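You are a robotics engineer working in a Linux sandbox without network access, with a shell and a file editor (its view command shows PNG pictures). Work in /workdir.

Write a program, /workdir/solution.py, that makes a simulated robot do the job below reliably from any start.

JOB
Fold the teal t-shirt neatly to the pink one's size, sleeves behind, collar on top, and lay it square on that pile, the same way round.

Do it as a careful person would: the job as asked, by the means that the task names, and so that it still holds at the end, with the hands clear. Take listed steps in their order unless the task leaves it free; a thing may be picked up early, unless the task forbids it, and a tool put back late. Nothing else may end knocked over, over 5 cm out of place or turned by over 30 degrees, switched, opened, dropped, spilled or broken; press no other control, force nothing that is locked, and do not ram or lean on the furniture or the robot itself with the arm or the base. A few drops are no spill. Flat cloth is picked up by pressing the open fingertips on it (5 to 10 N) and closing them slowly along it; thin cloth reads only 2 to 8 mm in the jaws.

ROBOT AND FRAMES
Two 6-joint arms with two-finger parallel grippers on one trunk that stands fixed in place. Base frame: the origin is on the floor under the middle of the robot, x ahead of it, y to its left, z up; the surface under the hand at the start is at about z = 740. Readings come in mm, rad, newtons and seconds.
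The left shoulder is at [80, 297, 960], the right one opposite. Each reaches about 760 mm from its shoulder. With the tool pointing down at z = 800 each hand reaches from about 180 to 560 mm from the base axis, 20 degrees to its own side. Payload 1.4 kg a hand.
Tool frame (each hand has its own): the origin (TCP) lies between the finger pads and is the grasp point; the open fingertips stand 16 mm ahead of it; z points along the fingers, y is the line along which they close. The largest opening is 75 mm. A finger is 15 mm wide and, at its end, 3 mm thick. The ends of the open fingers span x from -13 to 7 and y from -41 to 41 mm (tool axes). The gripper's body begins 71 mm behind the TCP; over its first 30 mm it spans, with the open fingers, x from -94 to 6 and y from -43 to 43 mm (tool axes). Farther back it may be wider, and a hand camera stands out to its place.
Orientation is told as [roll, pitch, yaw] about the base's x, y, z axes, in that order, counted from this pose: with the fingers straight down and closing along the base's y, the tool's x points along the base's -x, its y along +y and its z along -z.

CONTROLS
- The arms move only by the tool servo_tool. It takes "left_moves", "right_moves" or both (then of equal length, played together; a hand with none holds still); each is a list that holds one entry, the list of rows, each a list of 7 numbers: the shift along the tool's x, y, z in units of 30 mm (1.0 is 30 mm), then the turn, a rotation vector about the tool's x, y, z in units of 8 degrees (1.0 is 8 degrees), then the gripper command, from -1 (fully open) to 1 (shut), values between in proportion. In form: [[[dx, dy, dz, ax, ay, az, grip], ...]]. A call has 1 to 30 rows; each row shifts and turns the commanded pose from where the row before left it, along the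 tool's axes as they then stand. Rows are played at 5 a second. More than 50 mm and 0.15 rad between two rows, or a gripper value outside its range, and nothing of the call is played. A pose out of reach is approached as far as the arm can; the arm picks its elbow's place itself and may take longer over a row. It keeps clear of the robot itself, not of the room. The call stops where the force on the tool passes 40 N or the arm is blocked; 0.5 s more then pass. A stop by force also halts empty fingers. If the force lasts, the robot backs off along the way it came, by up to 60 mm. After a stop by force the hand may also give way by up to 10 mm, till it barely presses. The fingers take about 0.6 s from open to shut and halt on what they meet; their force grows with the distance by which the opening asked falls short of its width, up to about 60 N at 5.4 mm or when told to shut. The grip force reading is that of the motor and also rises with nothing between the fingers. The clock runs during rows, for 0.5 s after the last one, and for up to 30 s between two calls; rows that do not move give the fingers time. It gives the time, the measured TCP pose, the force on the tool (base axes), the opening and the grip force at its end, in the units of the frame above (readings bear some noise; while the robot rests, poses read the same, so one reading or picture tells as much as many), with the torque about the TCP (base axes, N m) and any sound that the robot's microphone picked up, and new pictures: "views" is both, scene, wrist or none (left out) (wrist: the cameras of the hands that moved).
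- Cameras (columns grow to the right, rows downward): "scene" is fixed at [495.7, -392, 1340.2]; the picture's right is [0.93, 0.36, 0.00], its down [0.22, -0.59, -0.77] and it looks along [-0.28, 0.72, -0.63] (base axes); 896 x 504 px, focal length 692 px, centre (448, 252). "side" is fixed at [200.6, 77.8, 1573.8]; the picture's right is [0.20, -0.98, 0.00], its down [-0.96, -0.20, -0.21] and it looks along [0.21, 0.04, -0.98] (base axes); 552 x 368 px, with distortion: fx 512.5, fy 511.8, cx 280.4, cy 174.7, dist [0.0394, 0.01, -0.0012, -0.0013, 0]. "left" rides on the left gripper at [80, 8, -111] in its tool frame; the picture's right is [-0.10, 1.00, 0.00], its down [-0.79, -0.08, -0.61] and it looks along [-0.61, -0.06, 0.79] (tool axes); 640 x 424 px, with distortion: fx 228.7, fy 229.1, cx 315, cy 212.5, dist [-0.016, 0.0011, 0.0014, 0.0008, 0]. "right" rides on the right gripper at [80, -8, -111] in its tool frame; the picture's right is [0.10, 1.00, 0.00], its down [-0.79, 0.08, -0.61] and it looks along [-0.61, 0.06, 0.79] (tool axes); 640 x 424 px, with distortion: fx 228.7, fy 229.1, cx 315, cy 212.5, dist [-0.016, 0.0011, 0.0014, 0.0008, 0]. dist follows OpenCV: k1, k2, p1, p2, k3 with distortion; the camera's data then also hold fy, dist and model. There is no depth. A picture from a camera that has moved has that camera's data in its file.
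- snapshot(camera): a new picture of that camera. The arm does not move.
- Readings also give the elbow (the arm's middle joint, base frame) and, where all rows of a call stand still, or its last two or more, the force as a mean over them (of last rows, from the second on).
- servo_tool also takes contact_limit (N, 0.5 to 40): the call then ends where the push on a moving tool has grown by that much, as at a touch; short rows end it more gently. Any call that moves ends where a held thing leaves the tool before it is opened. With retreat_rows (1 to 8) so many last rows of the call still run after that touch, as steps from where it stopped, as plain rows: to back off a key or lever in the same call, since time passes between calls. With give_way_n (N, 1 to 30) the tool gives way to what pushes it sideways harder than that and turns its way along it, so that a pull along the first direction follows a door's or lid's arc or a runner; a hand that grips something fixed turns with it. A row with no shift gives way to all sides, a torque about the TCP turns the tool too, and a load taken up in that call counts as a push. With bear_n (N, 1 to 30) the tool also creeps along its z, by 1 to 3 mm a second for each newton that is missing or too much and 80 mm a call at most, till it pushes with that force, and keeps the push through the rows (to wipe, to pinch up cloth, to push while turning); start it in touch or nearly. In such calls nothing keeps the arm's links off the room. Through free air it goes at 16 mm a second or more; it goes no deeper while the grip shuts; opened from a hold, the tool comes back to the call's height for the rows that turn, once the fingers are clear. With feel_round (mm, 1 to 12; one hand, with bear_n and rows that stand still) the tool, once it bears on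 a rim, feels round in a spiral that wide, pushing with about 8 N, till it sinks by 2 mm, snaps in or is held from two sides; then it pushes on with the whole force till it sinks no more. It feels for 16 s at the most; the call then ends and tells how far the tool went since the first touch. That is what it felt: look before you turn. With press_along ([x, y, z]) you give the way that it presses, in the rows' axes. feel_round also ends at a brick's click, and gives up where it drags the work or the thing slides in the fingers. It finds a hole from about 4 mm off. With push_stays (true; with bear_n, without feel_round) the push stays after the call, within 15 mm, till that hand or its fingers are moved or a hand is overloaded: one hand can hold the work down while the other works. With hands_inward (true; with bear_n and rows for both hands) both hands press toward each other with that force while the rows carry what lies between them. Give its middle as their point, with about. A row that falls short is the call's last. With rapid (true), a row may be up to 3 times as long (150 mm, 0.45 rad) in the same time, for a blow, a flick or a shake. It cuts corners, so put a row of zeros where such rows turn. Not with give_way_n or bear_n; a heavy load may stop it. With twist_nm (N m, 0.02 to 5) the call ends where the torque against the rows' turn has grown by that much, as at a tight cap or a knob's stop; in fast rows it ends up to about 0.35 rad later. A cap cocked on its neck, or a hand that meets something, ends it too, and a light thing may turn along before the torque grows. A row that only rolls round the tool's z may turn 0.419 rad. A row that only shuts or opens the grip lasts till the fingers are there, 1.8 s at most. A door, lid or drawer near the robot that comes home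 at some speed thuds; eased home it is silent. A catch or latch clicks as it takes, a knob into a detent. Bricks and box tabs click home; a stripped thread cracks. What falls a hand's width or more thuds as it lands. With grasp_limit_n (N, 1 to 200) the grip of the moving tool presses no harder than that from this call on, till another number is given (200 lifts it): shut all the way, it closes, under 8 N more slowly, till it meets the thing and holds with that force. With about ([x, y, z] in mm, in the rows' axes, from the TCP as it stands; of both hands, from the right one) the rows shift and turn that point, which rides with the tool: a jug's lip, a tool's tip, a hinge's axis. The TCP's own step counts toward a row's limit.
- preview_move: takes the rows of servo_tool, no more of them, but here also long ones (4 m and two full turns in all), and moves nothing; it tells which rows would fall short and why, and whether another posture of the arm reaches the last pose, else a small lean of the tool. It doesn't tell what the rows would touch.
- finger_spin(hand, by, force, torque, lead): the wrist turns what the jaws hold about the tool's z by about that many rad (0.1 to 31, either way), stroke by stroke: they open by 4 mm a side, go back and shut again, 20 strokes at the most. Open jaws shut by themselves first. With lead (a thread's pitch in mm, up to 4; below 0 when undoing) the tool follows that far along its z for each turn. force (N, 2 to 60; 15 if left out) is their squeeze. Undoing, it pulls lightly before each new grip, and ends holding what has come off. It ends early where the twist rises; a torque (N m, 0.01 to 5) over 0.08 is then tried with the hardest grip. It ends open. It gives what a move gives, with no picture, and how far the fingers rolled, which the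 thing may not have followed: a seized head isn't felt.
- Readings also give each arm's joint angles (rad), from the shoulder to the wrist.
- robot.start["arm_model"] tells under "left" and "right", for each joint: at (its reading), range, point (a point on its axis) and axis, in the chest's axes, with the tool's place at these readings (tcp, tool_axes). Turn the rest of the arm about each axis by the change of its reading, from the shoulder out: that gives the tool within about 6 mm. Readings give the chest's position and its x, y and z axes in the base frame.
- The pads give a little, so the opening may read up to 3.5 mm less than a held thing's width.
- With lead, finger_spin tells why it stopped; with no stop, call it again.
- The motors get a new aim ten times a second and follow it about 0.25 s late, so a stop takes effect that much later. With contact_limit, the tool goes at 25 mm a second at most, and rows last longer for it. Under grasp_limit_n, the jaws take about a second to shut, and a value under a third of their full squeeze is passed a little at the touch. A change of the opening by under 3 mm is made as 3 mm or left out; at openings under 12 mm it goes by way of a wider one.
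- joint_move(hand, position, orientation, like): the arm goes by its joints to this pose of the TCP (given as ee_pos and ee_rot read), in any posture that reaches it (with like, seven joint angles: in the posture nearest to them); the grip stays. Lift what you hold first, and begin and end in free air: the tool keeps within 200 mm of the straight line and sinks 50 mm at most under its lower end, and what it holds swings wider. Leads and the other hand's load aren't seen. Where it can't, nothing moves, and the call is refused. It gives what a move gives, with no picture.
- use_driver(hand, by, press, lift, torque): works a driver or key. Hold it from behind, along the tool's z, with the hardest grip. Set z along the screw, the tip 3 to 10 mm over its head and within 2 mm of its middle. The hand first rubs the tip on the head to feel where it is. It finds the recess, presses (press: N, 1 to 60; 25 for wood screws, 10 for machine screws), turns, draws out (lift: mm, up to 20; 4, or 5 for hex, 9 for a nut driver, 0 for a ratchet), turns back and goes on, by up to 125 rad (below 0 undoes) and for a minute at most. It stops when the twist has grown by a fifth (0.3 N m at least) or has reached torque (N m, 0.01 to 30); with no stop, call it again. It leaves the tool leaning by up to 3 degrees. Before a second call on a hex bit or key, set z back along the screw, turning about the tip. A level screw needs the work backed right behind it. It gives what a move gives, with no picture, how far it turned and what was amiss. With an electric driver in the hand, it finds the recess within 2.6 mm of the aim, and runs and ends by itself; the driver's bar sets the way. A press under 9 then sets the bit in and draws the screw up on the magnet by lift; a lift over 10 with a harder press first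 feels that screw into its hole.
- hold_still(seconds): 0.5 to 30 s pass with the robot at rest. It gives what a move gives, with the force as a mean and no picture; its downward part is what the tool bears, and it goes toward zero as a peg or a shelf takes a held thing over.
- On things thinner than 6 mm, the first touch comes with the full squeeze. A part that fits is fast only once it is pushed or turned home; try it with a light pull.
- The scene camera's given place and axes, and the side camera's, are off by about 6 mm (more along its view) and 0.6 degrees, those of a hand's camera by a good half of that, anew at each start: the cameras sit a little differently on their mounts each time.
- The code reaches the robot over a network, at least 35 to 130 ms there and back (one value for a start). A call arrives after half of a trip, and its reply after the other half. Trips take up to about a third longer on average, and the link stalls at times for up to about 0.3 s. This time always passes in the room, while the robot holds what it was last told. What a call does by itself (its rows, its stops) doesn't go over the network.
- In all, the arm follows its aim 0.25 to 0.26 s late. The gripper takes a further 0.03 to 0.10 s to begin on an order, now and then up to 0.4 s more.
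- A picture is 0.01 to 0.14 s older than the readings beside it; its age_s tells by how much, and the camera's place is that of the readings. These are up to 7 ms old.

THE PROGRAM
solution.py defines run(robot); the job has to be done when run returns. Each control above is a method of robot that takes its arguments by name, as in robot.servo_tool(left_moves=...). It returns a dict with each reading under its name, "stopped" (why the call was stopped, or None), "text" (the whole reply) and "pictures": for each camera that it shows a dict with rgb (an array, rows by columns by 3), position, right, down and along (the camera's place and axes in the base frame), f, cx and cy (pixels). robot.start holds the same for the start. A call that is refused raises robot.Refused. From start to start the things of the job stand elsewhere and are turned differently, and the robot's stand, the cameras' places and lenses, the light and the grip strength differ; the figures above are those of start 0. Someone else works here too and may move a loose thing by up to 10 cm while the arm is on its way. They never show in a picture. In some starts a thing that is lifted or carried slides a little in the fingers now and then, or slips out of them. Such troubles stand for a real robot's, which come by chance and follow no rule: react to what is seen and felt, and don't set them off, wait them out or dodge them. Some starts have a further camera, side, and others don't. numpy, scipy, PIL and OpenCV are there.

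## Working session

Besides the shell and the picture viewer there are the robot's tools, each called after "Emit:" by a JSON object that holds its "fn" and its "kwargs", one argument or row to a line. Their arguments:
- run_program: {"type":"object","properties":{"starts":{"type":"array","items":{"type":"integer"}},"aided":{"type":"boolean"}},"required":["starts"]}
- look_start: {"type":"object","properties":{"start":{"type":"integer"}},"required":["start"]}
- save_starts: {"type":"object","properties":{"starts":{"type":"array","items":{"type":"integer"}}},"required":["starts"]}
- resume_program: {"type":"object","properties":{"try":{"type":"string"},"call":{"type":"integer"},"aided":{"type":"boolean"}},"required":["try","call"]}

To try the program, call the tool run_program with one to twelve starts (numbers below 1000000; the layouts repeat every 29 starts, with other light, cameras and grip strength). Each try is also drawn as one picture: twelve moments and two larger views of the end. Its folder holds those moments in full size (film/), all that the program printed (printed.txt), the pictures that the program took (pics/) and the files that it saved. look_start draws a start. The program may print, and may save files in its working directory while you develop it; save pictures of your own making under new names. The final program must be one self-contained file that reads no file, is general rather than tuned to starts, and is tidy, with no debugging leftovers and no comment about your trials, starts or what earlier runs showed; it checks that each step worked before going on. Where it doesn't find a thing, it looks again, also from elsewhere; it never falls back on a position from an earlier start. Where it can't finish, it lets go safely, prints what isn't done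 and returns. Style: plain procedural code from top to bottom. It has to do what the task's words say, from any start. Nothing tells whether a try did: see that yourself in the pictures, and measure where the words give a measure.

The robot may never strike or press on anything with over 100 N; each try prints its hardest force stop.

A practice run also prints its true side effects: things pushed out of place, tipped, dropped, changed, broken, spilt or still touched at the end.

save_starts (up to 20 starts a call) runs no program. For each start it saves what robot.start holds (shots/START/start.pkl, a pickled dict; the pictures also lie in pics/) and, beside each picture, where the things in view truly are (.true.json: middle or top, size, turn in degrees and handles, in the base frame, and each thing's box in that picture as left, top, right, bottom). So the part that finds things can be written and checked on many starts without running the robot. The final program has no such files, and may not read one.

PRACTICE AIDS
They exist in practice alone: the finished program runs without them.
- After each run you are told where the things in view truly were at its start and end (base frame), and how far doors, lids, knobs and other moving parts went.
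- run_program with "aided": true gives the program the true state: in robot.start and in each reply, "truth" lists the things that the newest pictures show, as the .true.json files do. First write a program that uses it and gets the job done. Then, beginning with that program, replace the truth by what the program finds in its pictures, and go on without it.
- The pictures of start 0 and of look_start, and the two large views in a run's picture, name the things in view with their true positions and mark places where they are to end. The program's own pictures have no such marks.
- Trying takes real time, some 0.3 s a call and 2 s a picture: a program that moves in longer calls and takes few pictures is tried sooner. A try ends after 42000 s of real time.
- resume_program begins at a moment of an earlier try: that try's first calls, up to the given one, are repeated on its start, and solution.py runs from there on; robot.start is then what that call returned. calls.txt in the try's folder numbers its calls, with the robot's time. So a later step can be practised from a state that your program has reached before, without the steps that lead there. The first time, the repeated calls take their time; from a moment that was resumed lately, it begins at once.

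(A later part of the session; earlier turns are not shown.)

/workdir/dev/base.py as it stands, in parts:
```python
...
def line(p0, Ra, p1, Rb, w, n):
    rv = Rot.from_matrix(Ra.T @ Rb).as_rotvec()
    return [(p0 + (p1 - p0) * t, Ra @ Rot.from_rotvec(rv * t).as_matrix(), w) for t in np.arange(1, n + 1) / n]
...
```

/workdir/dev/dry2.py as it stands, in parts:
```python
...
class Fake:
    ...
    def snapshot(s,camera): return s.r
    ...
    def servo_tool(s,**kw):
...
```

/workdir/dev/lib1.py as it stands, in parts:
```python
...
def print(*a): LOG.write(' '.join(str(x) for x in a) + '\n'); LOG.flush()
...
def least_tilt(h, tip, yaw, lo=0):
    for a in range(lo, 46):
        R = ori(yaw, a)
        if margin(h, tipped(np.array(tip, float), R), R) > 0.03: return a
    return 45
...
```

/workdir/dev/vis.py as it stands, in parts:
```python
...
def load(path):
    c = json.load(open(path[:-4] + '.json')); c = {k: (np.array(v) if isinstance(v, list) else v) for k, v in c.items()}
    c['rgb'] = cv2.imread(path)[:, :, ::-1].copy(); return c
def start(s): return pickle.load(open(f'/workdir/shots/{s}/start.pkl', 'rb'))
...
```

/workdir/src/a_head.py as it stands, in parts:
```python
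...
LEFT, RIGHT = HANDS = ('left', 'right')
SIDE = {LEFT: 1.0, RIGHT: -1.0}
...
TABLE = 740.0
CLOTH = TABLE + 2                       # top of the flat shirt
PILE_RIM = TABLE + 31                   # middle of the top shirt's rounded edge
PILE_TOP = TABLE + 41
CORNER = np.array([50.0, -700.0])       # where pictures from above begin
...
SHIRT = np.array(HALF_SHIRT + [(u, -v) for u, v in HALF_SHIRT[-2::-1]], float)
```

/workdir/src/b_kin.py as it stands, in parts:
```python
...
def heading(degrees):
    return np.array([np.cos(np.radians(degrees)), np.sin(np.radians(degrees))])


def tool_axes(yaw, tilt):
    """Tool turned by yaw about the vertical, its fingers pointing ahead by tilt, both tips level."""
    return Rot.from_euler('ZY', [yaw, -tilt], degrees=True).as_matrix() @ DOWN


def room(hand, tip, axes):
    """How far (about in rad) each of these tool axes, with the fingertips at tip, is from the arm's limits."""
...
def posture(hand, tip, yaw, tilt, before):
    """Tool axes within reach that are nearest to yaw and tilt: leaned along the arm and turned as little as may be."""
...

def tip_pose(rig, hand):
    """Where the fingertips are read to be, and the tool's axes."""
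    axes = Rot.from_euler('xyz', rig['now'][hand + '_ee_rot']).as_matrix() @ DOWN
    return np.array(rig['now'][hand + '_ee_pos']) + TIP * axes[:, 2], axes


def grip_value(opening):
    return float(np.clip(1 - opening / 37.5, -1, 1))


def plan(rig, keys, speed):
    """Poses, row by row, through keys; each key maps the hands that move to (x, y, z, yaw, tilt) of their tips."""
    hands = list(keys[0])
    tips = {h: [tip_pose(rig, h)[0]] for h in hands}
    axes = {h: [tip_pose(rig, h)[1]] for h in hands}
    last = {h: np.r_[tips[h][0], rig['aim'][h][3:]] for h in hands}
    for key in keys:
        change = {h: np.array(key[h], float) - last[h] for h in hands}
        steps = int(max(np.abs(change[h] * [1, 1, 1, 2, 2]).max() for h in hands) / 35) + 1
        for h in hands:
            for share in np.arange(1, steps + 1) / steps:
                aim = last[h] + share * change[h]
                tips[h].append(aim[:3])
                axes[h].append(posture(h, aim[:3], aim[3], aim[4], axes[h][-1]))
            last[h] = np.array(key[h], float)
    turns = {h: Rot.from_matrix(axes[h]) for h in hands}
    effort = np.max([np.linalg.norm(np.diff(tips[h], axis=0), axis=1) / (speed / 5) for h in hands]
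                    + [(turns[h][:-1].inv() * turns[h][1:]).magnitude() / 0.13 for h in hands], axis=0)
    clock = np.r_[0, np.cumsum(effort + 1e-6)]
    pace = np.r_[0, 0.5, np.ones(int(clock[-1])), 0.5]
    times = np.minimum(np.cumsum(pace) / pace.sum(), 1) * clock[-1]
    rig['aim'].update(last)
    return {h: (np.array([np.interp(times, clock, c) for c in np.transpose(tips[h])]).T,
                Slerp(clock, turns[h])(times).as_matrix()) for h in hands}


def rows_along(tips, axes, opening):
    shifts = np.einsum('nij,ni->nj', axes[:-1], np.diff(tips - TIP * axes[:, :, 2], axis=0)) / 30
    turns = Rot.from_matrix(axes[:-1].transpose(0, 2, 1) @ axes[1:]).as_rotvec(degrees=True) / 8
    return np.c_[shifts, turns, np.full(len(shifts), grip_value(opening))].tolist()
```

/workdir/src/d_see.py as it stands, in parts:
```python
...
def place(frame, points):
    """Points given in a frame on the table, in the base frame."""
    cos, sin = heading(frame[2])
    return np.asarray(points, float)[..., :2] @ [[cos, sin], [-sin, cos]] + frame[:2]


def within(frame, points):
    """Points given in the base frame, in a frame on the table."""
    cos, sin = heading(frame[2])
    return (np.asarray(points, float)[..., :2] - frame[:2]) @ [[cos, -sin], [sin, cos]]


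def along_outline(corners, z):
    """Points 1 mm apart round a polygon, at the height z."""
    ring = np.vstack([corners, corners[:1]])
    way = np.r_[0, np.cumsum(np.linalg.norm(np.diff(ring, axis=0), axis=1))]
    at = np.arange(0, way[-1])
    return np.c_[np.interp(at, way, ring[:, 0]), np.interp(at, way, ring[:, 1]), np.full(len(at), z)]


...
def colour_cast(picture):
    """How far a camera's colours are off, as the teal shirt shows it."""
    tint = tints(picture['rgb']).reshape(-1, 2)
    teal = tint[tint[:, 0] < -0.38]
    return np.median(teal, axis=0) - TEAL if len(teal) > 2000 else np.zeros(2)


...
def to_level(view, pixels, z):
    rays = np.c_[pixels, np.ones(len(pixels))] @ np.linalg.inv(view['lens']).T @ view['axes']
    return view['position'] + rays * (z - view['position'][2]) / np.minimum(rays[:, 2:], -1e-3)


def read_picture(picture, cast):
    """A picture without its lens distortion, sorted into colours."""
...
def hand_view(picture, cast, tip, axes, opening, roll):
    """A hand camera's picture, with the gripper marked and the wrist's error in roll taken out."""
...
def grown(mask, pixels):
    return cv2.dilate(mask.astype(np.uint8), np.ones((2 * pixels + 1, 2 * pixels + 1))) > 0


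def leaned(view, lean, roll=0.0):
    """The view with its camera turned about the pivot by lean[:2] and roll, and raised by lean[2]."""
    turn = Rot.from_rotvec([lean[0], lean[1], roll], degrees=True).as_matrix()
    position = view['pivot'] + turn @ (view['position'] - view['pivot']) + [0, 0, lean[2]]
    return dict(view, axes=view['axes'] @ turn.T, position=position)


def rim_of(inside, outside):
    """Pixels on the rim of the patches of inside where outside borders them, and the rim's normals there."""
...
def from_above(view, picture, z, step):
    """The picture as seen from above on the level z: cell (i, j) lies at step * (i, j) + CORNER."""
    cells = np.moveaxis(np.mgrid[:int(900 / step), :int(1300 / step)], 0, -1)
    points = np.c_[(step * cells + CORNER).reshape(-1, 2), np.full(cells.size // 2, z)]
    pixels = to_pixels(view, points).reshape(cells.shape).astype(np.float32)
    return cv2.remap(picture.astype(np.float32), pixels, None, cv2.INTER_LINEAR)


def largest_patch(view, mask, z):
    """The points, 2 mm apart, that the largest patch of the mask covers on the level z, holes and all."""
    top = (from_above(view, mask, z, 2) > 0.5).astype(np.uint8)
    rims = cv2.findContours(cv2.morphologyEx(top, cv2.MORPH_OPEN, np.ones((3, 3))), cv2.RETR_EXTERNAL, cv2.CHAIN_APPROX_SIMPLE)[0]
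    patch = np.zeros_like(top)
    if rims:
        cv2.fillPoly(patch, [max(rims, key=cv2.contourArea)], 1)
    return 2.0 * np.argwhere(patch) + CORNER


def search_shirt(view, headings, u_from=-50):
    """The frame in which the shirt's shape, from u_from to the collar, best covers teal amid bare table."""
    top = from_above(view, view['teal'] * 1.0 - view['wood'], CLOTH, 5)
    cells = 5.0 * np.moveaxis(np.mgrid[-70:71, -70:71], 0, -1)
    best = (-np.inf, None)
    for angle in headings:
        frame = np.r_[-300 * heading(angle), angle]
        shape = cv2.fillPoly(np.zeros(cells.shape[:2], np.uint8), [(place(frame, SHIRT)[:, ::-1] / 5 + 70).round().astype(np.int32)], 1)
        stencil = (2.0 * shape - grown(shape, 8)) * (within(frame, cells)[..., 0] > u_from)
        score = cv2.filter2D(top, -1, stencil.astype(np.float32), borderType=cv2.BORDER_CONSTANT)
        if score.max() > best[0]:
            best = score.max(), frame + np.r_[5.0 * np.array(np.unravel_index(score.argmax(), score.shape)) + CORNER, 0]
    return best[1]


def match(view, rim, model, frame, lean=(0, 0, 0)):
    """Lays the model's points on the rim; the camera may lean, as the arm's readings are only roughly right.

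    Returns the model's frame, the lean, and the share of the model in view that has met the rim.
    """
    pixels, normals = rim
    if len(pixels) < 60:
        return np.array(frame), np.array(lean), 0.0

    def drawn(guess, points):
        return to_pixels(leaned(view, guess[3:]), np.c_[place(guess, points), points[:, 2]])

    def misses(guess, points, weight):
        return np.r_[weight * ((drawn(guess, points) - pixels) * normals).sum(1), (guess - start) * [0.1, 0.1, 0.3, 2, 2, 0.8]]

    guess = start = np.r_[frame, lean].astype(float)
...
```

```bash
cd /workdir; python3 - <<'E'
s=open('src/b_kin.py').read()
a=s.index('def plan'); b=s.index('def rows_along')
s=s[:a]+'''def plan(rig, keys, speed):
    """Poses, row by row, through keys, each of which maps the hands that move to their aims; and each key's row."""
    hands = list(keys[0])
    tips = {h: [tip_pose(rig, h)[0]] for h in hands}
    axes = {h: [tip_pose(rig, h)[1]] for h in hands}
    last = {h: np.r_[tips[h][0], rig['aim'][h][3:]] for h in hands}
    marks = []
    for key in keys:
        change = {h: np.array(key[h], float) - last[h] for h in hands}
        steps = int(max(np.abs(change[h] * [1, 1, 1, 2, 2]).max() for h in hands) / 35) + 1
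        for h in hands:
            for share in np.arange(1, steps + 1) / steps:
                aim = last[h] + share * change[h]
                tips[h].append(aim[:3])
                axes[h].append(posture(h, aim[:3], aim[3], aim[4], axes[h][-1]))
            last[h] = np.array(key[h], float)
        marks.append(len(tips[hands[0]]) - 1)
    turns = {h: Rot.from_matrix(axes[h]) for h in hands}
    effort = np.max([np.linalg.norm(np.diff(tips[h], axis=0), axis=1) / (speed / 5) for h in hands]
                    + [(turns[h][:-1].inv() * turns[h][1:]).magnitude() / 0.13 for h in hands], axis=0)
    clock = np.r_[0, np.cumsum(effort + 1e-6)]
    pace = np.r_[0, 0.5, np.ones(int(clock[-1])), 0.5]
    times = np.minimum(np.cumsum(pace) / pace.sum(), 1) * clock[-1]
    path = {h: (np.array([np.interp(times, clock, c) for c in np.transpose(tips[h])]).T,
                Slerp(clock, turns[h])(times).as_matrix()) for h in hands}
    return path, np.searchsorted(times, clock[marks] - 1e-6)


'''+s[b:]
s=s.replace('''def tip_pose(rig, hand):''','''def least_tilt(hand, spot, yaw):
    """The smallest tilt with which the hand reaches this spot of the table at ease."""
    tilts = np.arange(0, 41)
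    easy = room(hand, np.r_[spot, TABLE], np.array([tool_axes(yaw, tilt) for tilt in tilts])) > 0.08
    return float(tilts[easy.argmax()] if easy.any() else tilts[-1])


def tip_pose(rig, hand):''')
open('src/b_kin.py','w').write(s)

s=open('src/d_see.py').read()
a=s.index('def largest_patch'); b=s.index('def search_shirt')
s=s[:a]+'''def largest_patch(view, mask, z):
    """Points 2 mm apart that fill the hull of the mask's largest patch on the level z."""
    top = (from_above(view, mask, z, 2) > 0.5).astype(np.uint8)
    rims = cv2.findContours(cv2.morphologyEx(top, cv2.MORPH_OPEN, np.ones((3, 3))), cv2.RETR_EXTERNAL, cv2.CHAIN_APPROX_SIMPLE)[0]
    patch = np.zeros_like(top)
    if rims:
        cv2.fillPoly(patch, [cv2.convexHull(max(rims, key=cv2.contourArea))], 1)
    return 2.0 * np.argwhere(patch) + CORNER


def measure(patch, near):
    """The frame in the middle of a four-sided patch, headed about along near; its length, and its widths along it."""
    edge = cv2.minAreaRect(patch.astype(np.float32))[2]
    frame = np.r_[patch.mean(0), near + (edge - near + 45) % 90 - 45]
    for _ in range(3):
        u, v = within(frame, patch).T
        bands = np.linspace(u.min() + 45, u.max() - 45, 9)
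        sides = np.array([(v[abs(u - band) < 3].min(), v[abs(u - band) < 3].max()) for band in bands])
        slope, offset = np.polyfit(bands, sides.mean(1), 1)
        frame = np.r_[place(frame, [(u.min() + u.max()) / 2, offset]), frame[2] + np.degrees(slope)]
    return frame, np.ptp(u), np.ptp(sides, axis=1)


def flat_rim(view):
    return rim_of(view['teal'], view['wood'])


def strip_rim(view):
    return rim_of(view['teal'], view['wood'] | view['motif'] & view['free'])


def pile_rim(view):
    return rim_of(view['pink'], ~grown(view['teal'] | ~view['free'], 9))


def model_of(view, rim, frame, z):
    """A rim as points in the frame, to find the same thing again from elsewhere."""
    points = within(frame, to_level(view, rim[0], z))
    return np.c_[points, np.full(len(points), z)]


'''+s[b:]
open('src/d_see.py','w').write(s)
E
cat > src/c_move.py <<'E'


# ---------------------------------------------------------------- moving

class Trouble(Exception):
    """A step of the job did not work."""


def play(rig, rows, **options):
    rig['now'] = rig['robot'].servo_tool(**{hand + '_moves': [rows[hand]] for hand in rows}, **options)


def holds(rig, hand):
    return rig['opening'][hand] == 0 and 0.7 < rig['now'][hand + '_grip_width'] < 12


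def glide(rig, keys, speed=220):
    """Moves the hands through keys, and makes sure that those which hold the shirt keep it."""
    holding = [hand for hand in HANDS if holds(rig, hand)]
    for _ in range(3):
        path, marks = plan(rig, keys, speed)
        for first in range(0, marks[-1], 30):
            part = slice(first, first + 31)
            play(rig, {h: rows_along(tips[part], axes[part], rig['opening'][h]) for h, (tips, axes) in path.items()})
            lost = [hand for hand in holding if not holds(rig, hand)]
            if rig['now']['stopped'] or lost:
                break
        row = first + np.argmin(sum(np.linalg.norm(path[h][0][part] - tip_pose(rig, h)[0], axis=1) for h in path))
        reached = min(np.searchsorted(marks, row), len(keys) - 1)
        rig['aim'].update({h: np.array(keys[reached if rig['now']['stopped'] or lost else -1][h], float) for h in path})
        if lost:
            raise Trouble('the shirt slipped out of the %s hand' % lost[0])
        if not rig['now']['stopped']:
            return
        if 'left the tool' not in rig['now']['stopped']:
            break
        keys = keys[reached:]
    raise Trouble('an arm was stopped: ' + rig['now']['stopped'])


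def shift(rig, hands, steps, speed=125):
    """Moves the hands by steps, each counted from where they are now."""
    tips = {h: tip_pose(rig, h)[0] for h in hands}
    glide(rig, [{h: (*(tips[h] + step), *rig['aim'][h][3:]) for h in hands} for step in steps], speed)


def give(rig, hand):
    """The way by which a leaning hand skids on the table under the pinching force, its wrist being soft."""
    tip, axes = tip_pose(rig, hand)
    out = np.r_[tip[:2] - [60, 300 * SIDE[hand]], 0]
    out /= np.linalg.norm(out)
    return 36 * (axes[:, 2] @ out) * out


def bear(rig, hands, openings, against_skid=0.0):
    """Presses the fingertips straight down while the fingers go through the openings."""
    downs = {h: -tip_pose(rig, h)[1][2] for h in hands}
    together = np.ptp(list(downs.values()), axis=0).max() < 0.25
    for group in [hands] if together else [[h] for h in hands]:
        steps = {h: -against_skid * give(rig, h) @ tip_pose(rig, h)[1] / 30 / len(openings) for h in group}
        rows = {h: [[*(steps[h] + [0.01 * (-1) ** i, 0, 0]).tolist(), 0, 0, 0, grip_value(opening)]
                    for i, opening in enumerate(openings)] for h in group}
        play(rig, rows, bear_n=6, press_along=np.mean([downs[h] for h in group], axis=0).tolist())


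def set_fingers(rig, hands, opening):
    rig['opening'].update({h: opening for h in hands})
    play(rig, {h: [[0, 0, 0, 0, 0, 0, grip_value(opening)]] * 2 for h in hands})


def let_go(rig, hands, away=(0, 0)):
    """Opens the fingers just enough and draws them off the cloth, a little toward away and then up."""
    set_fingers(rig, hands, 22)
    shift(rig, hands, [(*away, 12), (*away, 70)])
E
cat > src/e_job.py <<'E'


# ---------------------------------------------------------------- the job

def look(rig, hand):
    picture = rig['robot'].snapshot(camera=hand)['pictures'][hand]
    return hand_view(picture, rig['cast'][hand], *tip_pose(rig, hand), rig['now'][hand + '_grip_width'], rig['roll'][hand])


def true_heading(rig, shirt):
    """The shirt's heading as a fixed camera sees it; unlike the hands' cameras these are not turned."""
    for camera in [name for name in ('scene', 'side') if name in rig['cast']]:
        view = read_picture(rig['robot'].snapshot(camera=camera)['pictures'][camera], rig['cast'][camera])
        frame, _, met = match(view, flat_rim(view), along_outline(SHIRT, CLOTH), shirt)
        if met > 0.3 and abs(frame[2] - shirt[2]) < 10:
            return frame[2]
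    return shirt[2]


def find_shirt(rig):
    """The flat shirt's frame. Its known shape also tells how the hands' cameras lean when they look down on it."""
    model = along_outline(SHIRT, CLOTH)
    for x, y in ((0, 0), (70, 60), (20, -90)):
        rig['opening'].update({h: 22 for h in HANDS})
        glide(rig, [{h: OVERVIEW[h] + [x, y, 0, 0, 0] for h in HANDS}])
        views = {h: look(rig, h) for h in HANDS}
        fits = {h: match(view, flat_rim(view), model, search_shirt(view, range(-60, 61, 8))) for h, view in views.items()}
        if min(met for _, _, met in fits.values()) > 0.6:
            angle = true_heading(rig, fits[LEFT][0])
            for h, (frame, lean, _) in fits.items():
                rig['roll'][h] += angle - frame[2]
                view = leaned(views[h], (0, 0, 0), angle - frame[2])
                fits[h] = match(view, flat_rim(view), model, np.r_[frame[:2], angle], lean)
                rig['overview'][h] = rig['aim'][h], fits[h][1]
            return fits[RIGHT][0]
    raise Trouble('I do not see the teal t-shirt lying flat')


def overview(rig, hand, step=(0, 0)):
    """A picture from where the lean of this hand's camera is known, or from near there."""
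    aim, lean = rig['overview'][hand]
    glide(rig, [{hand: aim + [*step, 0, 0, 0]}])
    return leaned(look(rig, hand), lean)


def find_pile(rig):
    """The pink shirt's frame, size and outline."""
    for step in ((0, 0), (0, -110), (90, -110), (0, -260)):
        view = overview(rig, RIGHT, step)
        patch = largest_patch(view, view['pink'], PILE_RIM)
        if len(patch) > 6000:
            frame, length, widths = measure(patch, 0)
            rim = pile_rim(view)
            model = model_of(view, rim, frame, PILE_RIM)
            model = model[(abs(model[:, :2]) < np.array([length, widths.max()]) / 2 + 12).all(1)]
            round_it = np.unique(np.arctan2(model[:, 1], model[:, 0]) // 0.1)
            if len(round_it) > 56:
                return dict(frame=frame, length=length, width=widths.max(), model=model)
    raise Trouble('I do not see the pink t-shirt')


def pinch(rig, grips, frame, model, rim_in, level):
    """Pinches the cloth at grips, (u, v, yaw, tilt) in its frame, each hand aiming by its own camera.

    Returns the cloth's frame as each hand has it, or None if the cloth is not where it was seen or was missed.
    """
    hands = list(grips)
    frames, leans = {h: frame for h in hands}, {h: np.zeros(3) for h in hands}

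    def over(height):
        return {h: (*place(frames[h], grips[h]), level + height - leans[h][2], *grips[h][2:]) for h in hands}

    def sight():
        worst = 0
        for h in hands:
            view = look(rig, h)
            frames[h], leans[h], met = match(view, rim_in(view), model, frames[h], leans[h] * [1, 1, 0])
            off = np.linalg.norm(place(frames[h], grips[h]) - view['pivot'][:2])
            worst = max(worst, off if met > 0.45 else np.inf)
        return worst

    rig['opening'].update({h: PINCH for h in hands})
    glide(rig, [over(80), over(36)])
    off = sight()
    if 14 < off < 60:
        glide(rig, [over(36)])
        off = sight()
    if off <= 14:
        glide(rig, [over(11)], 100)
        bear(rig, hands, [PINCH] * 8, 0.2)
        if sight() <= 16:
            bear(rig, hands, [*range(PINCH - 4, 7, -4), 0, 0, 0], 1.0)
            set_fingers(rig, hands, 0)
            if all(holds(rig, h) for h in hands):
                return frames
            set_fingers(rig, hands, 22)
    shift(rig, hands, [(0, 0, 90)])
    return None


def take_hem(rig, shirt, fold):
    """The right hand takes the hem on the right fold line and draws the shirt within the left hand's reach."""
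    for _ in range(4):
        u = 35 + max(0, 222 - place(shirt, (35, -fold))[0])
        glide(rig, [{LEFT: (420, 260, 930, 0, 10)}])
        if pinch(rig, {RIGHT: (u, -fold, shirt[2] + 5, -12)}, shirt, along_outline(SHIRT, CLOTH), flat_rim, TABLE):
            shift(rig, [RIGHT], [(0, -5, 60)])
            glide(rig, [{RIGHT: (240, -100, TABLE + 170, 30, 0)}], 125)
            return u
        shirt = find_shirt(rig)
    raise Trouble('I could not pick up the hem')


def take_shoulder(rig, fold):
    """The left hand takes the right shoulder on the fold line."""
    model = along_outline(SHIRT, CLOTH)
    model = model[(model[:, 0] > 380) & (model[:, 1] > -130)]
    for y in (80, 160, 20, 80):
        glide(rig, [{LEFT: (480, y, TABLE + 170, -15, 25)}])
        view = look(rig, LEFT)
        top, _, met = match(view, flat_rim(view), model, search_shirt(view, range(-30, 51, 8), 370))
        if met > 0.5:
            spot, yaw = (SHOULDER, -fold - 3), top[2] - 10
            if pinch(rig, {LEFT: (*spot, yaw, least_tilt(LEFT, place(top, spot), yaw))}, top, model, flat_rim, TABLE):
                shift(rig, [LEFT], [(0, 0, 70)])
                return
    raise Trouble('I could not pick up the shoulder')


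def lay_strip(rig, strip, u_hem, fold):
    """Hangs the shirt from its right fold line and lays it down to and fro, so that both sides end up behind."""
    half = (SHOULDER - u_hem) / 2 + 3

    def key(middle, angle, height):
        reach = half * heading(angle)
        return {LEFT: (*(middle + reach), TABLE + height, angle - 10, 27), RIGHT: (*(middle - reach), TABLE + height, angle, 0)}

    def over(v):
        return place(strip, ((SHOULDER + u_hem) / 2 - 242, v))

    left, right = (tip_pose(rig, h)[0][:2] for h in HANDS)
    middle, angle = (left + right) / 2, np.degrees(np.arctan2(*(left - right)[::-1]))
    glide(rig, [key(middle + [20, 15], angle + 5, 200), key((middle + over(-60)) / 2 + [10, 0], (angle + strip[2]) / 2, 310),
                key(over(-60), strip[2], 395)], 125)
    turn = 2 * fold + TURN
    way = [(-60, 388), (-52, 365), (30, 292), (338 - turn, turn), (315 - turn, turn - 22),
           (-18, fold - 12), (22 - fold, 30), (7 - fold, 13)]
    glide(rig, [key(over(v), strip[2], height) for v, height in way], 110)
    let_go(rig, HANDS, -22 * heading(strip[2] + 90))


def find_strip(rig, angle):
    """The frame at the middle of the shirt once its sides are folded, its widths and its outline."""
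    for step in ((0, 0), (60, 0), (0, 70)):
        view = overview(rig, LEFT, step)
        patch = largest_patch(view, view['teal'], CLOTH + 3)
        if len(patch) > 15000:
            frame, length, widths = measure(patch, angle)
            if 470 < length < 535:
                frame[:2] = place(frame, (length / 2 - UPPER, 0))
                return frame, widths, model_of(view, strip_rim(view), frame, CLOTH + 3)
    raise Trouble('the sides did not fold into a straight strip')


def carrying(frames, z, tilts, spread=0):
    """The hands' aims for holding the shirt's middle across their frames."""
    return {h: (*place(frames[h], (0, SIDE[h] * (GRIP + spread))), z, frames[h][2] - 90 + TWIST[h], tilts[h]) for h in HANDS}


def moved(frames, u, v=0):
    return {h: np.r_[place(frame, (u, v)), frame[2]] for h, frame in frames.items()}


def sight_pile(rig, pile):
    """The pile's frame as each hand has it, taken from where it will lay the shirt down."""
    for height in (75, 110, 60):
        frames = {h: pile['frame'] for h in HANDS}
        glide(rig, [carrying(moved(frames, 0, 40), PILE_TOP + 170, LAY_TILT, 30), carrying(frames, PILE_TOP + height, LAY_TILT, 10)])
        views = {h: look(rig, h) for h in HANDS}
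        fits = {h: match(view, pile_rim(view), pile['model'], pile['frame']) for h, view in views.items()}
        shift(rig, HANDS, [(0, 30, 110)], 220)
        if min(met for _, _, met in fits.values()) > 0.4:
            return {h: np.r_[frame[:2], pile['frame'][2]] for h, (frame, _, _) in fits.items()}
        glide(rig, [{LEFT: rig['overview'][LEFT][0]}])
        pile.update(find_pile(rig))
    raise Trouble('I do not see the pile from close by')


def take_middle(rig, angle):
    """Both hands pinch the strip across its middle, through the sides that lie folded behind."""
    for _ in range(4):
        glide(rig, [{LEFT: rig['overview'][LEFT][0], RIGHT: (330, -200, 980, 0, 0)}])
        strip, _, model = find_strip(rig, angle)
        yaws = {h: strip[2] - 90 + TWIST[h] for h in HANDS}
        tilt = max(least_tilt(RIGHT, place(strip, (0, -GRIP)), yaws[RIGHT]), 18)
        tilts = {LEFT: min(tilt + 13, 40), RIGHT: tilt}
        glide(rig, [carrying({h: strip for h in HANDS}, TABLE + 130, tilts, 35)])
        frames = pinch(rig, {h: (0, SIDE[h] * GRIP, yaws[h], tilts[h]) for h in HANDS}, strip, model, strip_rim, TABLE + 4)
        if frames:
            shift(rig, HANDS, [(0, 0, 60)])
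            return {h: np.r_[frames[h][:2], strip[2]] for h in HANDS}, tilts
    raise Trouble('I could not pick up the folded shirt')


def lay_on_pile(rig, strips, tilts, piles):
    """Lifts the strip so that it hangs in halves, and lays it on the pile from the far edge toward the robot."""
    high = PILE_TOP + 262
    hover = moved(piles, HOVER)

    def between(way, turned, z):
        share = np.array([way ** 1.5, way, turned])
        frames = {h: strips[h] + share * (hover[h] - strips[h]) for h in HANDS}
        return carrying(frames, z, {h: tilts[h] + turned * (LAY_TILT[h] - tilts[h]) for h in HANDS}, STRETCH)

    glide(rig, [between(0.05, 0.05, TABLE + 170), between(0.15, 0.3, high - 20), between(0.42, 0.75, high + 5),
                between(0.7, 1, high + 5), between(1, 1, high)], 125)
    way = [(HOVER - 7, 242), (HOVER - 85, 165), (HOVER - 155, 97), (END + 18, 40), (END, 20)]
    glide(rig, [carrying(moved(piles, u), PILE_TOP + height, LAY_TILT, STRETCH) for u, height in way], 110)
    let_go(rig, HANDS)


def above_pile(rig, pile):
    x, y = place(pile['frame'], (-15, 0))
    glide(rig, [{LEFT: rig['overview'][LEFT][0], RIGHT: (x, y, 985, pile['frame'][2], 0)}])
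    return look(rig, RIGHT)


def check_result(rig, pile, lean):
    view = leaned(above_pile(rig, pile), lean)
    patch = within(pile['frame'], largest_patch(view, view['teal'], PILE_TOP + 8))
    beyond = np.r_[patch.max(0), -patch.min(0)] - np.tile([pile['length'], pile['width']], 2) / 2
    print('beyond the far, left, near and right edge:', beyond.round())


def run(robot):
    rig = dict(robot=robot, now=robot.start, opening={h: 75 for h in HANDS}, aim={h: np.zeros(5) for h in HANDS},
               roll={h: 0.0 for h in HANDS}, overview={},
               cast={camera: colour_cast(picture) for camera, picture in robot.start['pictures'].items()})
    try:
        shirt = find_shirt(rig)
        pile = find_pile(rig)
        fold = (pile['width'] - NARROWER) / 2
        beside = max(place(pile['frame'], (u, pile['width'] / 2))[1] for u in (0, 120)) + 295
        strip = np.array([np.clip(shirt[0] + 140, 385, 430), np.clip(beside, 100, 140), 75])
        u_hem = take_hem(rig, shirt, fold)
        take_shoulder(rig, fold)
        lay_strip(rig, strip, u_hem, fold)
        view = above_pile(rig, pile)
        pile['frame'], lean, _ = match(view, pile_rim(view), pile['model'], pile['frame'])
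        piles = sight_pile(rig, pile)
        strips, tilts = take_middle(rig, strip[2])
        lay_on_pile(rig, strips, tilts, piles)
        check_result(rig, pile, lean)
    except Trouble as trouble:
        print('Not done:', trouble)
E
cat >> src/a_head.py <<'E'

OVERVIEW = {LEFT: np.array([305.0, 150, 1000, -12, 0]), RIGHT: np.array([280.0, -100, 1000, 12, -5])}
PINCH = 42                              # opening from which the cloth is pinched up
SHOULDER = 445                          # u of the pinch on the shoulder
NARROWER = 10
TURN = 8
UPPER = 252
GRIP = 60
STRETCH = 3
TWIST = {LEFT: -10, RIGHT: 32}
LAY_TILT = {LEFT: 33, RIGHT: -10}
HOVER = 145
END = -105
E
cat > dev/x_dev.py <<'E'


# ---- dev logging (not part of the final program)
import os, time, traceback, sys
np.set_printoptions(precision=1, suppress=True, linewidth=200)
LOG = open('log.txt', 'w'); T0 = time.time(); N = [0]
def log(*a): LOG.write(' '.join(str(x) for x in a) + '\n'); LOG.flush()
def start_number(): return int(os.environ.get('DRY') or os.getcwd().split('start')[-1])
def stage():
    names = [f.name for f in traceback.extract_stack()]; names = names[names.index('run') + 2:] if 'run' in names else names
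    return '/'.join(n for n in names if n not in ('stage', 'play', 'glide', 'match', 'run', 'look', 'logged', '<dictcomp>'))[:30]
_play, _match, _look, _run, _measure = play, match, look, run, measure
def true_teal(r):
    for t in r.get('truth', []):
        if 'teal' in t['name']: log('   TRUE', np.array(t['own_corners']).astype(int).tolist(), t['neck'], t['top_z'], 'wall %.0f' % (time.time() - T0))
def play(rig, rows, **kw):
    st = stage(); extra = st.startswith(SHOW) and 'bear_n' not in kw and st.count('/') == 0
    _play(rig, rows, **kw, **({'views': 'both'} if extra else {})); r = rig['now']; N[0] += 1
    for h in rows:
        log('%3d %-26s t=%.1f %s' % (N[0], st, r['clock'], h[0]), tip_pose(rig, h)[0], np.degrees(r[h + '_ee_rot']).round(), 'F', np.array(r[h + '_ft_force']).round(), 'w', r[h + '_grip_width'], r[h + '_grasp_force'], r['stopped'] or '')
    for l in r['text'].split('\n'):
        if 'reach' in l or 'sound' in l or 'left the' in l: log('   !!', l[:200])
    if extra: true_teal(r)
SHOW = ('lay_strip', 'lay_on_pile')
def look(rig, hand):
    N[0] += 1; return _look(rig, hand)
def match(view, rim, model, frame, lean=(0, 0, 0)):
    r = _match(view, rim, model, frame, lean); log('    match', stage(), 'frame', r[0], 'moved', r[0] - frame, 'lean', r[1], 'met %.2f' % r[2], len(rim[0])); return r
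def measure(patch, near):
    r = _measure(patch, near); log('    measure', stage(), r[0], 'len %.0f' % r[1], r[2].round()); return r
def run(robot):
    v = VAR.get(start_number(), {}); globals().update(v); log('VAR', v)
    _run(robot)
    if not os.environ.get('DRY'):
        for cam in ('scene', 'side'):
            if cam in robot.start['pictures']: true_teal(robot.snapshot(camera=cam))
E
cat > dev/var.py <<'E'
VAR = {}
E
cat > dev/mk.sh <<'E'
cd /workdir; cat src/a_head.py src/b_kin.py src/c_move.py src/d_see.py src/e_job.py dev/x_dev.py dev/var.py > solution.py
E
bash dev/mk.sh; python3 -c "exec(open('/workdir/solution.py').read().replace(\"'log.txt'\",\"'/tmp/log.txt'\"))"; python3 - <<'E'
import pickle
s=pickle.load(open('/workdir/shots/0/start.pkl','rb')); print(s['pictures']['left'].keys())
E
```

```text
dict_keys(['position', 'right', 'down', 'along', 'f', 'cx', 'cy', 'fy', 'dist', 'model', 'age_s', 'rgb'])
```

```bash
cd /workdir; wc -l src/*.py dev/*.py; cat src/a_head.py src/b_kin.py src/c_move.py
```

```text
   42 src/a_head.py
   99 src/b_kin.py
   74 src/c_move.py
  181 src/d_see.py
  255 src/e_job.py
   24 dev/base.py
   26 dev/clear.py
   18 dev/coll.py
   34 dev/collfit.py
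   17 dev/collfit2.py
   22 dev/dry.py
   35 dev/dry2.py
   31 dev/e1.py
   58 dev/e2.py
   83 dev/e3.py
   23 dev/e4.py
   85 dev/e5.py
   24 dev/kin.py
   94 dev/lib1.py
   11 dev/mont.py
   22 dev/pt.py
   21 dev/s1.py
   11 dev/t1.py
   10 dev/t10.py
   16 dev/t2.py
   19 dev/t3.py
   34 dev/t4.py
   23 dev/t5.py
   16 dev/t6.py
   14 dev/t7.py
   11 dev/t8.py
   19 dev/t9.py
   14 dev/topp.py
   13 dev/topv.py
    1 dev/var.py
   46 dev/vis.py
   36 dev/x_dev.py
   55 dev/x_lib.py
 1617 total
"""Folds the teal t-shirt and lays it on the pile of folded shirts.

Both hands lift the shirt by its right fold line and lay it down to and fro, which tucks both sides and
sleeves behind. They then lift that strip by its middle and lay it, halved, on the pile. Every grasp and
the lay on the pile are aimed by the camera of the hand that does them.

Lengths are in mm and angles in degrees. A frame on the table is (x, y, heading); on a shirt, u runs from
the hem to the collar and v to the left. A hand's aim is (x, y, z, yaw, tilt) of its fingertips.
"""
import cv2
import numpy as np
from scipy.optimize import least_squares
from scipy.spatial import cKDTree
from scipy.spatial.transform import Rotation as Rot, Slerp

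LEFT, RIGHT = HANDS = ('left', 'right')
SIDE = {LEFT: 1.0, RIGHT: -1.0}
DOWN = np.diag([-1.0, 1.0, -1.0])       # tool axes with the fingers straight down
TIP = 16.0                              # fingertips ahead of the TCP
TABLE = 740.0
CLOTH = TABLE + 2                       # top of the flat shirt
PILE_RIM = TABLE + 31                   # middle of the top shirt's rounded edge
PILE_TOP = TABLE + 41
CORNER = np.array([50.0, -700.0])       # where pictures from above begin
TEAL = np.array([-0.57, -0.02])         # the shirt's tints in white light

HALF_SHIRT = [(0, 182), (292, 183), (293, 189), (281, 218), (286, 226), (377, 281), (386, 277), (447, 177),
              (466, 133), (485, 80), (500, 57), (491, 42), (487, 28), (484, 0)]
SHIRT = np.array(HALF_SHIRT + [(u, -v) for u, v in HALF_SHIRT[-2::-1]], float)

OVERVIEW = {LEFT: np.array([305.0, 150, 1000, -12, 0]), RIGHT: np.array([280.0, -100, 1000, 12, -5])}
PINCH = 42                              # opening from which the cloth is pinched up
SHOULDER = 445                          # u of the pinch on the shoulder
NARROWER = 10
TURN = 8
UPPER = 252
GRIP = 60
STRETCH = 3
TWIST = {LEFT: -10, RIGHT: 32}
LAY_TILT = {LEFT: 33, RIGHT: -10}
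HOVER = 145
END = -105


# ---------------------------------------------------------------- arm geometry

def heading(degrees):
    return np.array([np.cos(np.radians(degrees)), np.sin(np.radians(degrees))])


def tool_axes(yaw, tilt):
    """Tool turned by yaw about the vertical, its fingers pointing ahead by tilt, both tips level."""
    return Rot.from_euler('ZY', [yaw, -tilt], degrees=True).as_matrix() @ DOWN


def room(hand, tip, axes):
    """How far (about in rad) each of these tool axes, with the fingertips at tip, is from the arm's limits."""
    x, z = axes[:, :, 0], axes[:, :, 2]
    wrist = tip - (166 + TIP) * z - 44 * x - [60, 300 * SIDE[hand], 960]
    turn = np.arctan2(wrist[:, 1], wrist[:, 0])
    out = np.c_[np.cos(turn), np.sin(turn), 0 * turn]
    sideways = np.arcsin(np.clip(np.cross(out, z)[:, 2], -1, 1))
    pitch = np.arctan2((z * out).sum(1), z[:, 2]) % (2 * np.pi)
    ahead = (wrist * out).sum(1) - 20 - 74 * np.sin(pitch)
    up = wrist[:, 2] - 74 * np.cos(pitch)
    stretch = (ahead ** 2 + up ** 2 - 264 ** 2 - 252.3 ** 2) / (2 * 264 * 252.3)
    bend = np.arccos(np.clip(stretch, -1, 1))
    shoulder = np.arctan2(ahead, up) - np.arctan2(252.3 * np.sin(bend), 264 + 252.3 * np.cos(bend))
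    nod = pitch - shoulder - bend - 0.24
    front = np.cos(pitch)[:, None] * out - np.sin(pitch)[:, None] * [0, 0, 1]
    roll = np.arctan2((np.cross(front, x) * z).sum(1), (front * x).sum(1))
    joints = [3 * (0.97 - stretch), 2.76 - bend, 1.5 - abs(nod), 1.45 - abs(sideways), 2.0 - abs(roll)]
    bulk = np.array([[80, 0, -127], [-75, 20, -101], [-75, -20, -101], [-10, 25, -101], [-10, -25, -101]])
    points = tip + np.einsum('nij,kj->nki', axes, bulk)
    stand = np.maximum(points[..., 0] - 182, points[..., 2] - 865) - [8, 31, 31, 23, 23]
    return np.min(joints + [stand.min(1) / 100], axis=0)


def posture(hand, tip, yaw, tilt, before):
    """Tool axes within reach that are nearest to yaw and tilt: leaned along the arm and turned as little as may be."""
    wanted = tool_axes(yaw, tilt)
    if room(hand, tip, wanted[None])[0] > 0.03:
        return wanted
    lean, sway, turn = (a.ravel() for a in np.meshgrid(np.arange(-20, 96, 3.0), np.arange(-24, 25, 6.0), np.arange(-48, 49, 8.0)))
    x, y = (tip[:2] - [60, 300 * SIDE[hand]]) / np.hypot(tip[0] - 60, tip[1] - 300 * SIDE[hand])
    axes = (Rot.from_rotvec(np.outer(lean, [y, -x, 0]) + np.outer(sway, [x, y, 0]), degrees=True)
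            * Rot.from_rotvec(np.outer(turn, [0, 0, 1]), degrees=True)).as_matrix() @ wanted
    jump = np.degrees(np.arccos(np.clip((np.einsum('nij,ij->n', axes, before) - 1) / 2, -1, 1)))
    cost = lean ** 2 + 2 * sway ** 2 + 2 * turn ** 2 + jump ** 2 + 1e6 * np.maximum(0.03 - room(hand, tip, axes), 0)
    return axes[cost.argmin()]


def least_tilt(hand, spot, yaw):
    """The smallest tilt with which the hand reaches this spot of the table at ease."""
    tilts = np.arange(0, 41)
    easy = room(hand, np.r_[spot, TABLE], np.array([tool_axes(yaw, tilt) for tilt in tilts])) > 0.08
    return float(tilts[easy.argmax()] if easy.any() else tilts[-1])


def tip_pose(rig, hand):
    """Where the fingertips are read to be, and the tool's axes."""
    axes = Rot.from_euler('xyz', rig['now'][hand + '_ee_rot']).as_matrix() @ DOWN
    return np.array(rig['now'][hand + '_ee_pos']) + TIP * axes[:, 2], axes


def grip_value(opening):
    return float(np.clip(1 - opening / 37.5, -1, 1))


def plan(rig, keys, speed):
    """Poses, row by row, through keys, each of which maps the hands that move to their aims; and each key's row."""
    hands = list(keys[0])
    tips = {h: [tip_pose(rig, h)[0]] for h in hands}
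    axes = {h: [tip_pose(rig, h)[1]] for h in hands}
    last = {h: np.r_[tips[h][0], rig['aim'][h][3:]] for h in hands}
    marks = []
    for key in keys:
        change = {h: np.array(key[h], float) - last[h] for h in hands}
        steps = int(max(np.abs(change[h] * [1, 1, 1, 2, 2]).max() for h in hands) / 35) + 1
        for h in hands:
            for share in np.arange(1, steps + 1) / steps:
                aim = last[h] + share * change[h]
                tips[h].append(aim[:3])
                axes[h].append(posture(h, aim[:3], aim[3], aim[4], axes[h][-1]))
            last[h] = np.array(key[h], float)
        marks.append(len(tips[hands[0]]) - 1)
    turns = {h: Rot.from_matrix(axes[h]) for h in hands}
    effort = np.max([np.linalg.norm(np.diff(tips[h], axis=0), axis=1) / (speed / 5) for h in hands]
                    + [(turns[h][:-1].inv() * turns[h][1:]).magnitude() / 0.13 for h in hands], axis=0)
    clock = np.r_[0, np.cumsum(effort + 1e-6)]
    pace = np.r_[0, 0.5, np.ones(int(clock[-1])), 0.5]
    times = np.minimum(np.cumsum(pace) / pace.sum(), 1) * clock[-1]
    path = {h: (np.array([np.interp(times, clock, c) for c in np.transpose(tips[h])]).T,
                Slerp(clock, turns[h])(times).as_matrix()) for h in hands}
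    return path, np.searchsorted(times, clock[marks] - 1e-6)


def rows_along(tips, axes, opening):
    shifts = np.einsum('nij,ni->nj', axes[:-1], np.diff(tips - TIP * axes[:, :, 2], axis=0)) / 30
    turns = Rot.from_matrix(axes[:-1].transpose(0, 2, 1) @ axes[1:]).as_rotvec(degrees=True) / 8
    return np.c_[shifts, turns, np.full(len(shifts), grip_value(opening))].tolist()


# ---------------------------------------------------------------- moving

class Trouble(Exception):
    """A step of the job did not work."""


def play(rig, rows, **options):
    rig['now'] = rig['robot'].servo_tool(**{hand + '_moves': [rows[hand]] for hand in rows}, **options)


def holds(rig, hand):
    return rig['opening'][hand] == 0 and 0.7 < rig['now'][hand + '_grip_width'] < 12


def glide(rig, keys, speed=220):
    """Moves the hands through keys, and makes sure that those which hold the shirt keep it."""
    holding = [hand for hand in HANDS if holds(rig, hand)]
    for _ in range(3):
        path, marks = plan(rig, keys, speed)
        for first in range(0, marks[-1], 30):
            part = slice(first, first + 31)
            play(rig, {h: rows_along(tips[part], axes[part], rig['opening'][h]) for h, (tips, axes) in path.items()})
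            lost = [hand for hand in holding if not holds(rig, hand)]
            if rig['now']['stopped'] or lost:
                break
        row = first + np.argmin(sum(np.linalg.norm(path[h][0][part] - tip_pose(rig, h)[0], axis=1) for h in path))
        reached = min(np.searchsorted(marks, row), len(keys) - 1)
        rig['aim'].update({h: np.array(keys[reached if rig['now']['stopped'] or lost else -1][h], float) for h in path})
        if lost:
            raise Trouble('the shirt slipped out of the %s hand' % lost[0])
        if not rig['now']['stopped']:
            return
        if 'left the tool' not in rig['now']['stopped']:
            break
        keys = keys[reached:]
    raise Trouble('an arm was stopped: ' + rig['now']['stopped'])


def shift(rig, hands, steps, speed=125):
    """Moves the hands by steps, each counted from where they are now."""
    tips = {h: tip_pose(rig, h)[0] for h in hands}
    glide(rig, [{h: (*(tips[h] + step), *rig['aim'][h][3:]) for h in hands} for step in steps], speed)


def give(rig, hand):
    """The way by which a leaning hand skids on the table under the pinching force, its wrist being soft."""
    tip, axes = tip_pose(rig, hand)
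    out = np.r_[tip[:2] - [60, 300 * SIDE[hand]], 0]
    out /= np.linalg.norm(out)
    return 36 * (axes[:, 2] @ out) * out


def bear(rig, hands, openings, against_skid=0.0):
    """Presses the fingertips straight down while the fingers go through the openings."""
    downs = {h: -tip_pose(rig, h)[1][2] for h in hands}
    together = np.ptp(list(downs.values()), axis=0).max() < 0.25
    for group in [hands] if together else [[h] for h in hands]:
        steps = {h: -against_skid * give(rig, h) @ tip_pose(rig, h)[1] / 30 / len(openings) for h in group}
        rows = {h: [[*(steps[h] + [0.01 * (-1) ** i, 0, 0]).tolist(), 0, 0, 0, grip_value(opening)]
                    for i, opening in enumerate(openings)] for h in group}
        play(rig, rows, bear_n=6, press_along=np.mean([downs[h] for h in group], axis=0).tolist())


def set_fingers(rig, hands, opening):
    rig['opening'].update({h: opening for h in hands})
    play(rig, {h: [[0, 0, 0, 0, 0, 0, grip_value(opening)]] * 2 for h in hands})


def let_go(rig, hands, away=(0, 0)):
    """Opens the fingers just enough and draws them off the cloth, a little toward away and then up."""
    set_fingers(rig, hands, 22)
    shift(rig, hands, [(*away, 12), (*away, 70)])
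```

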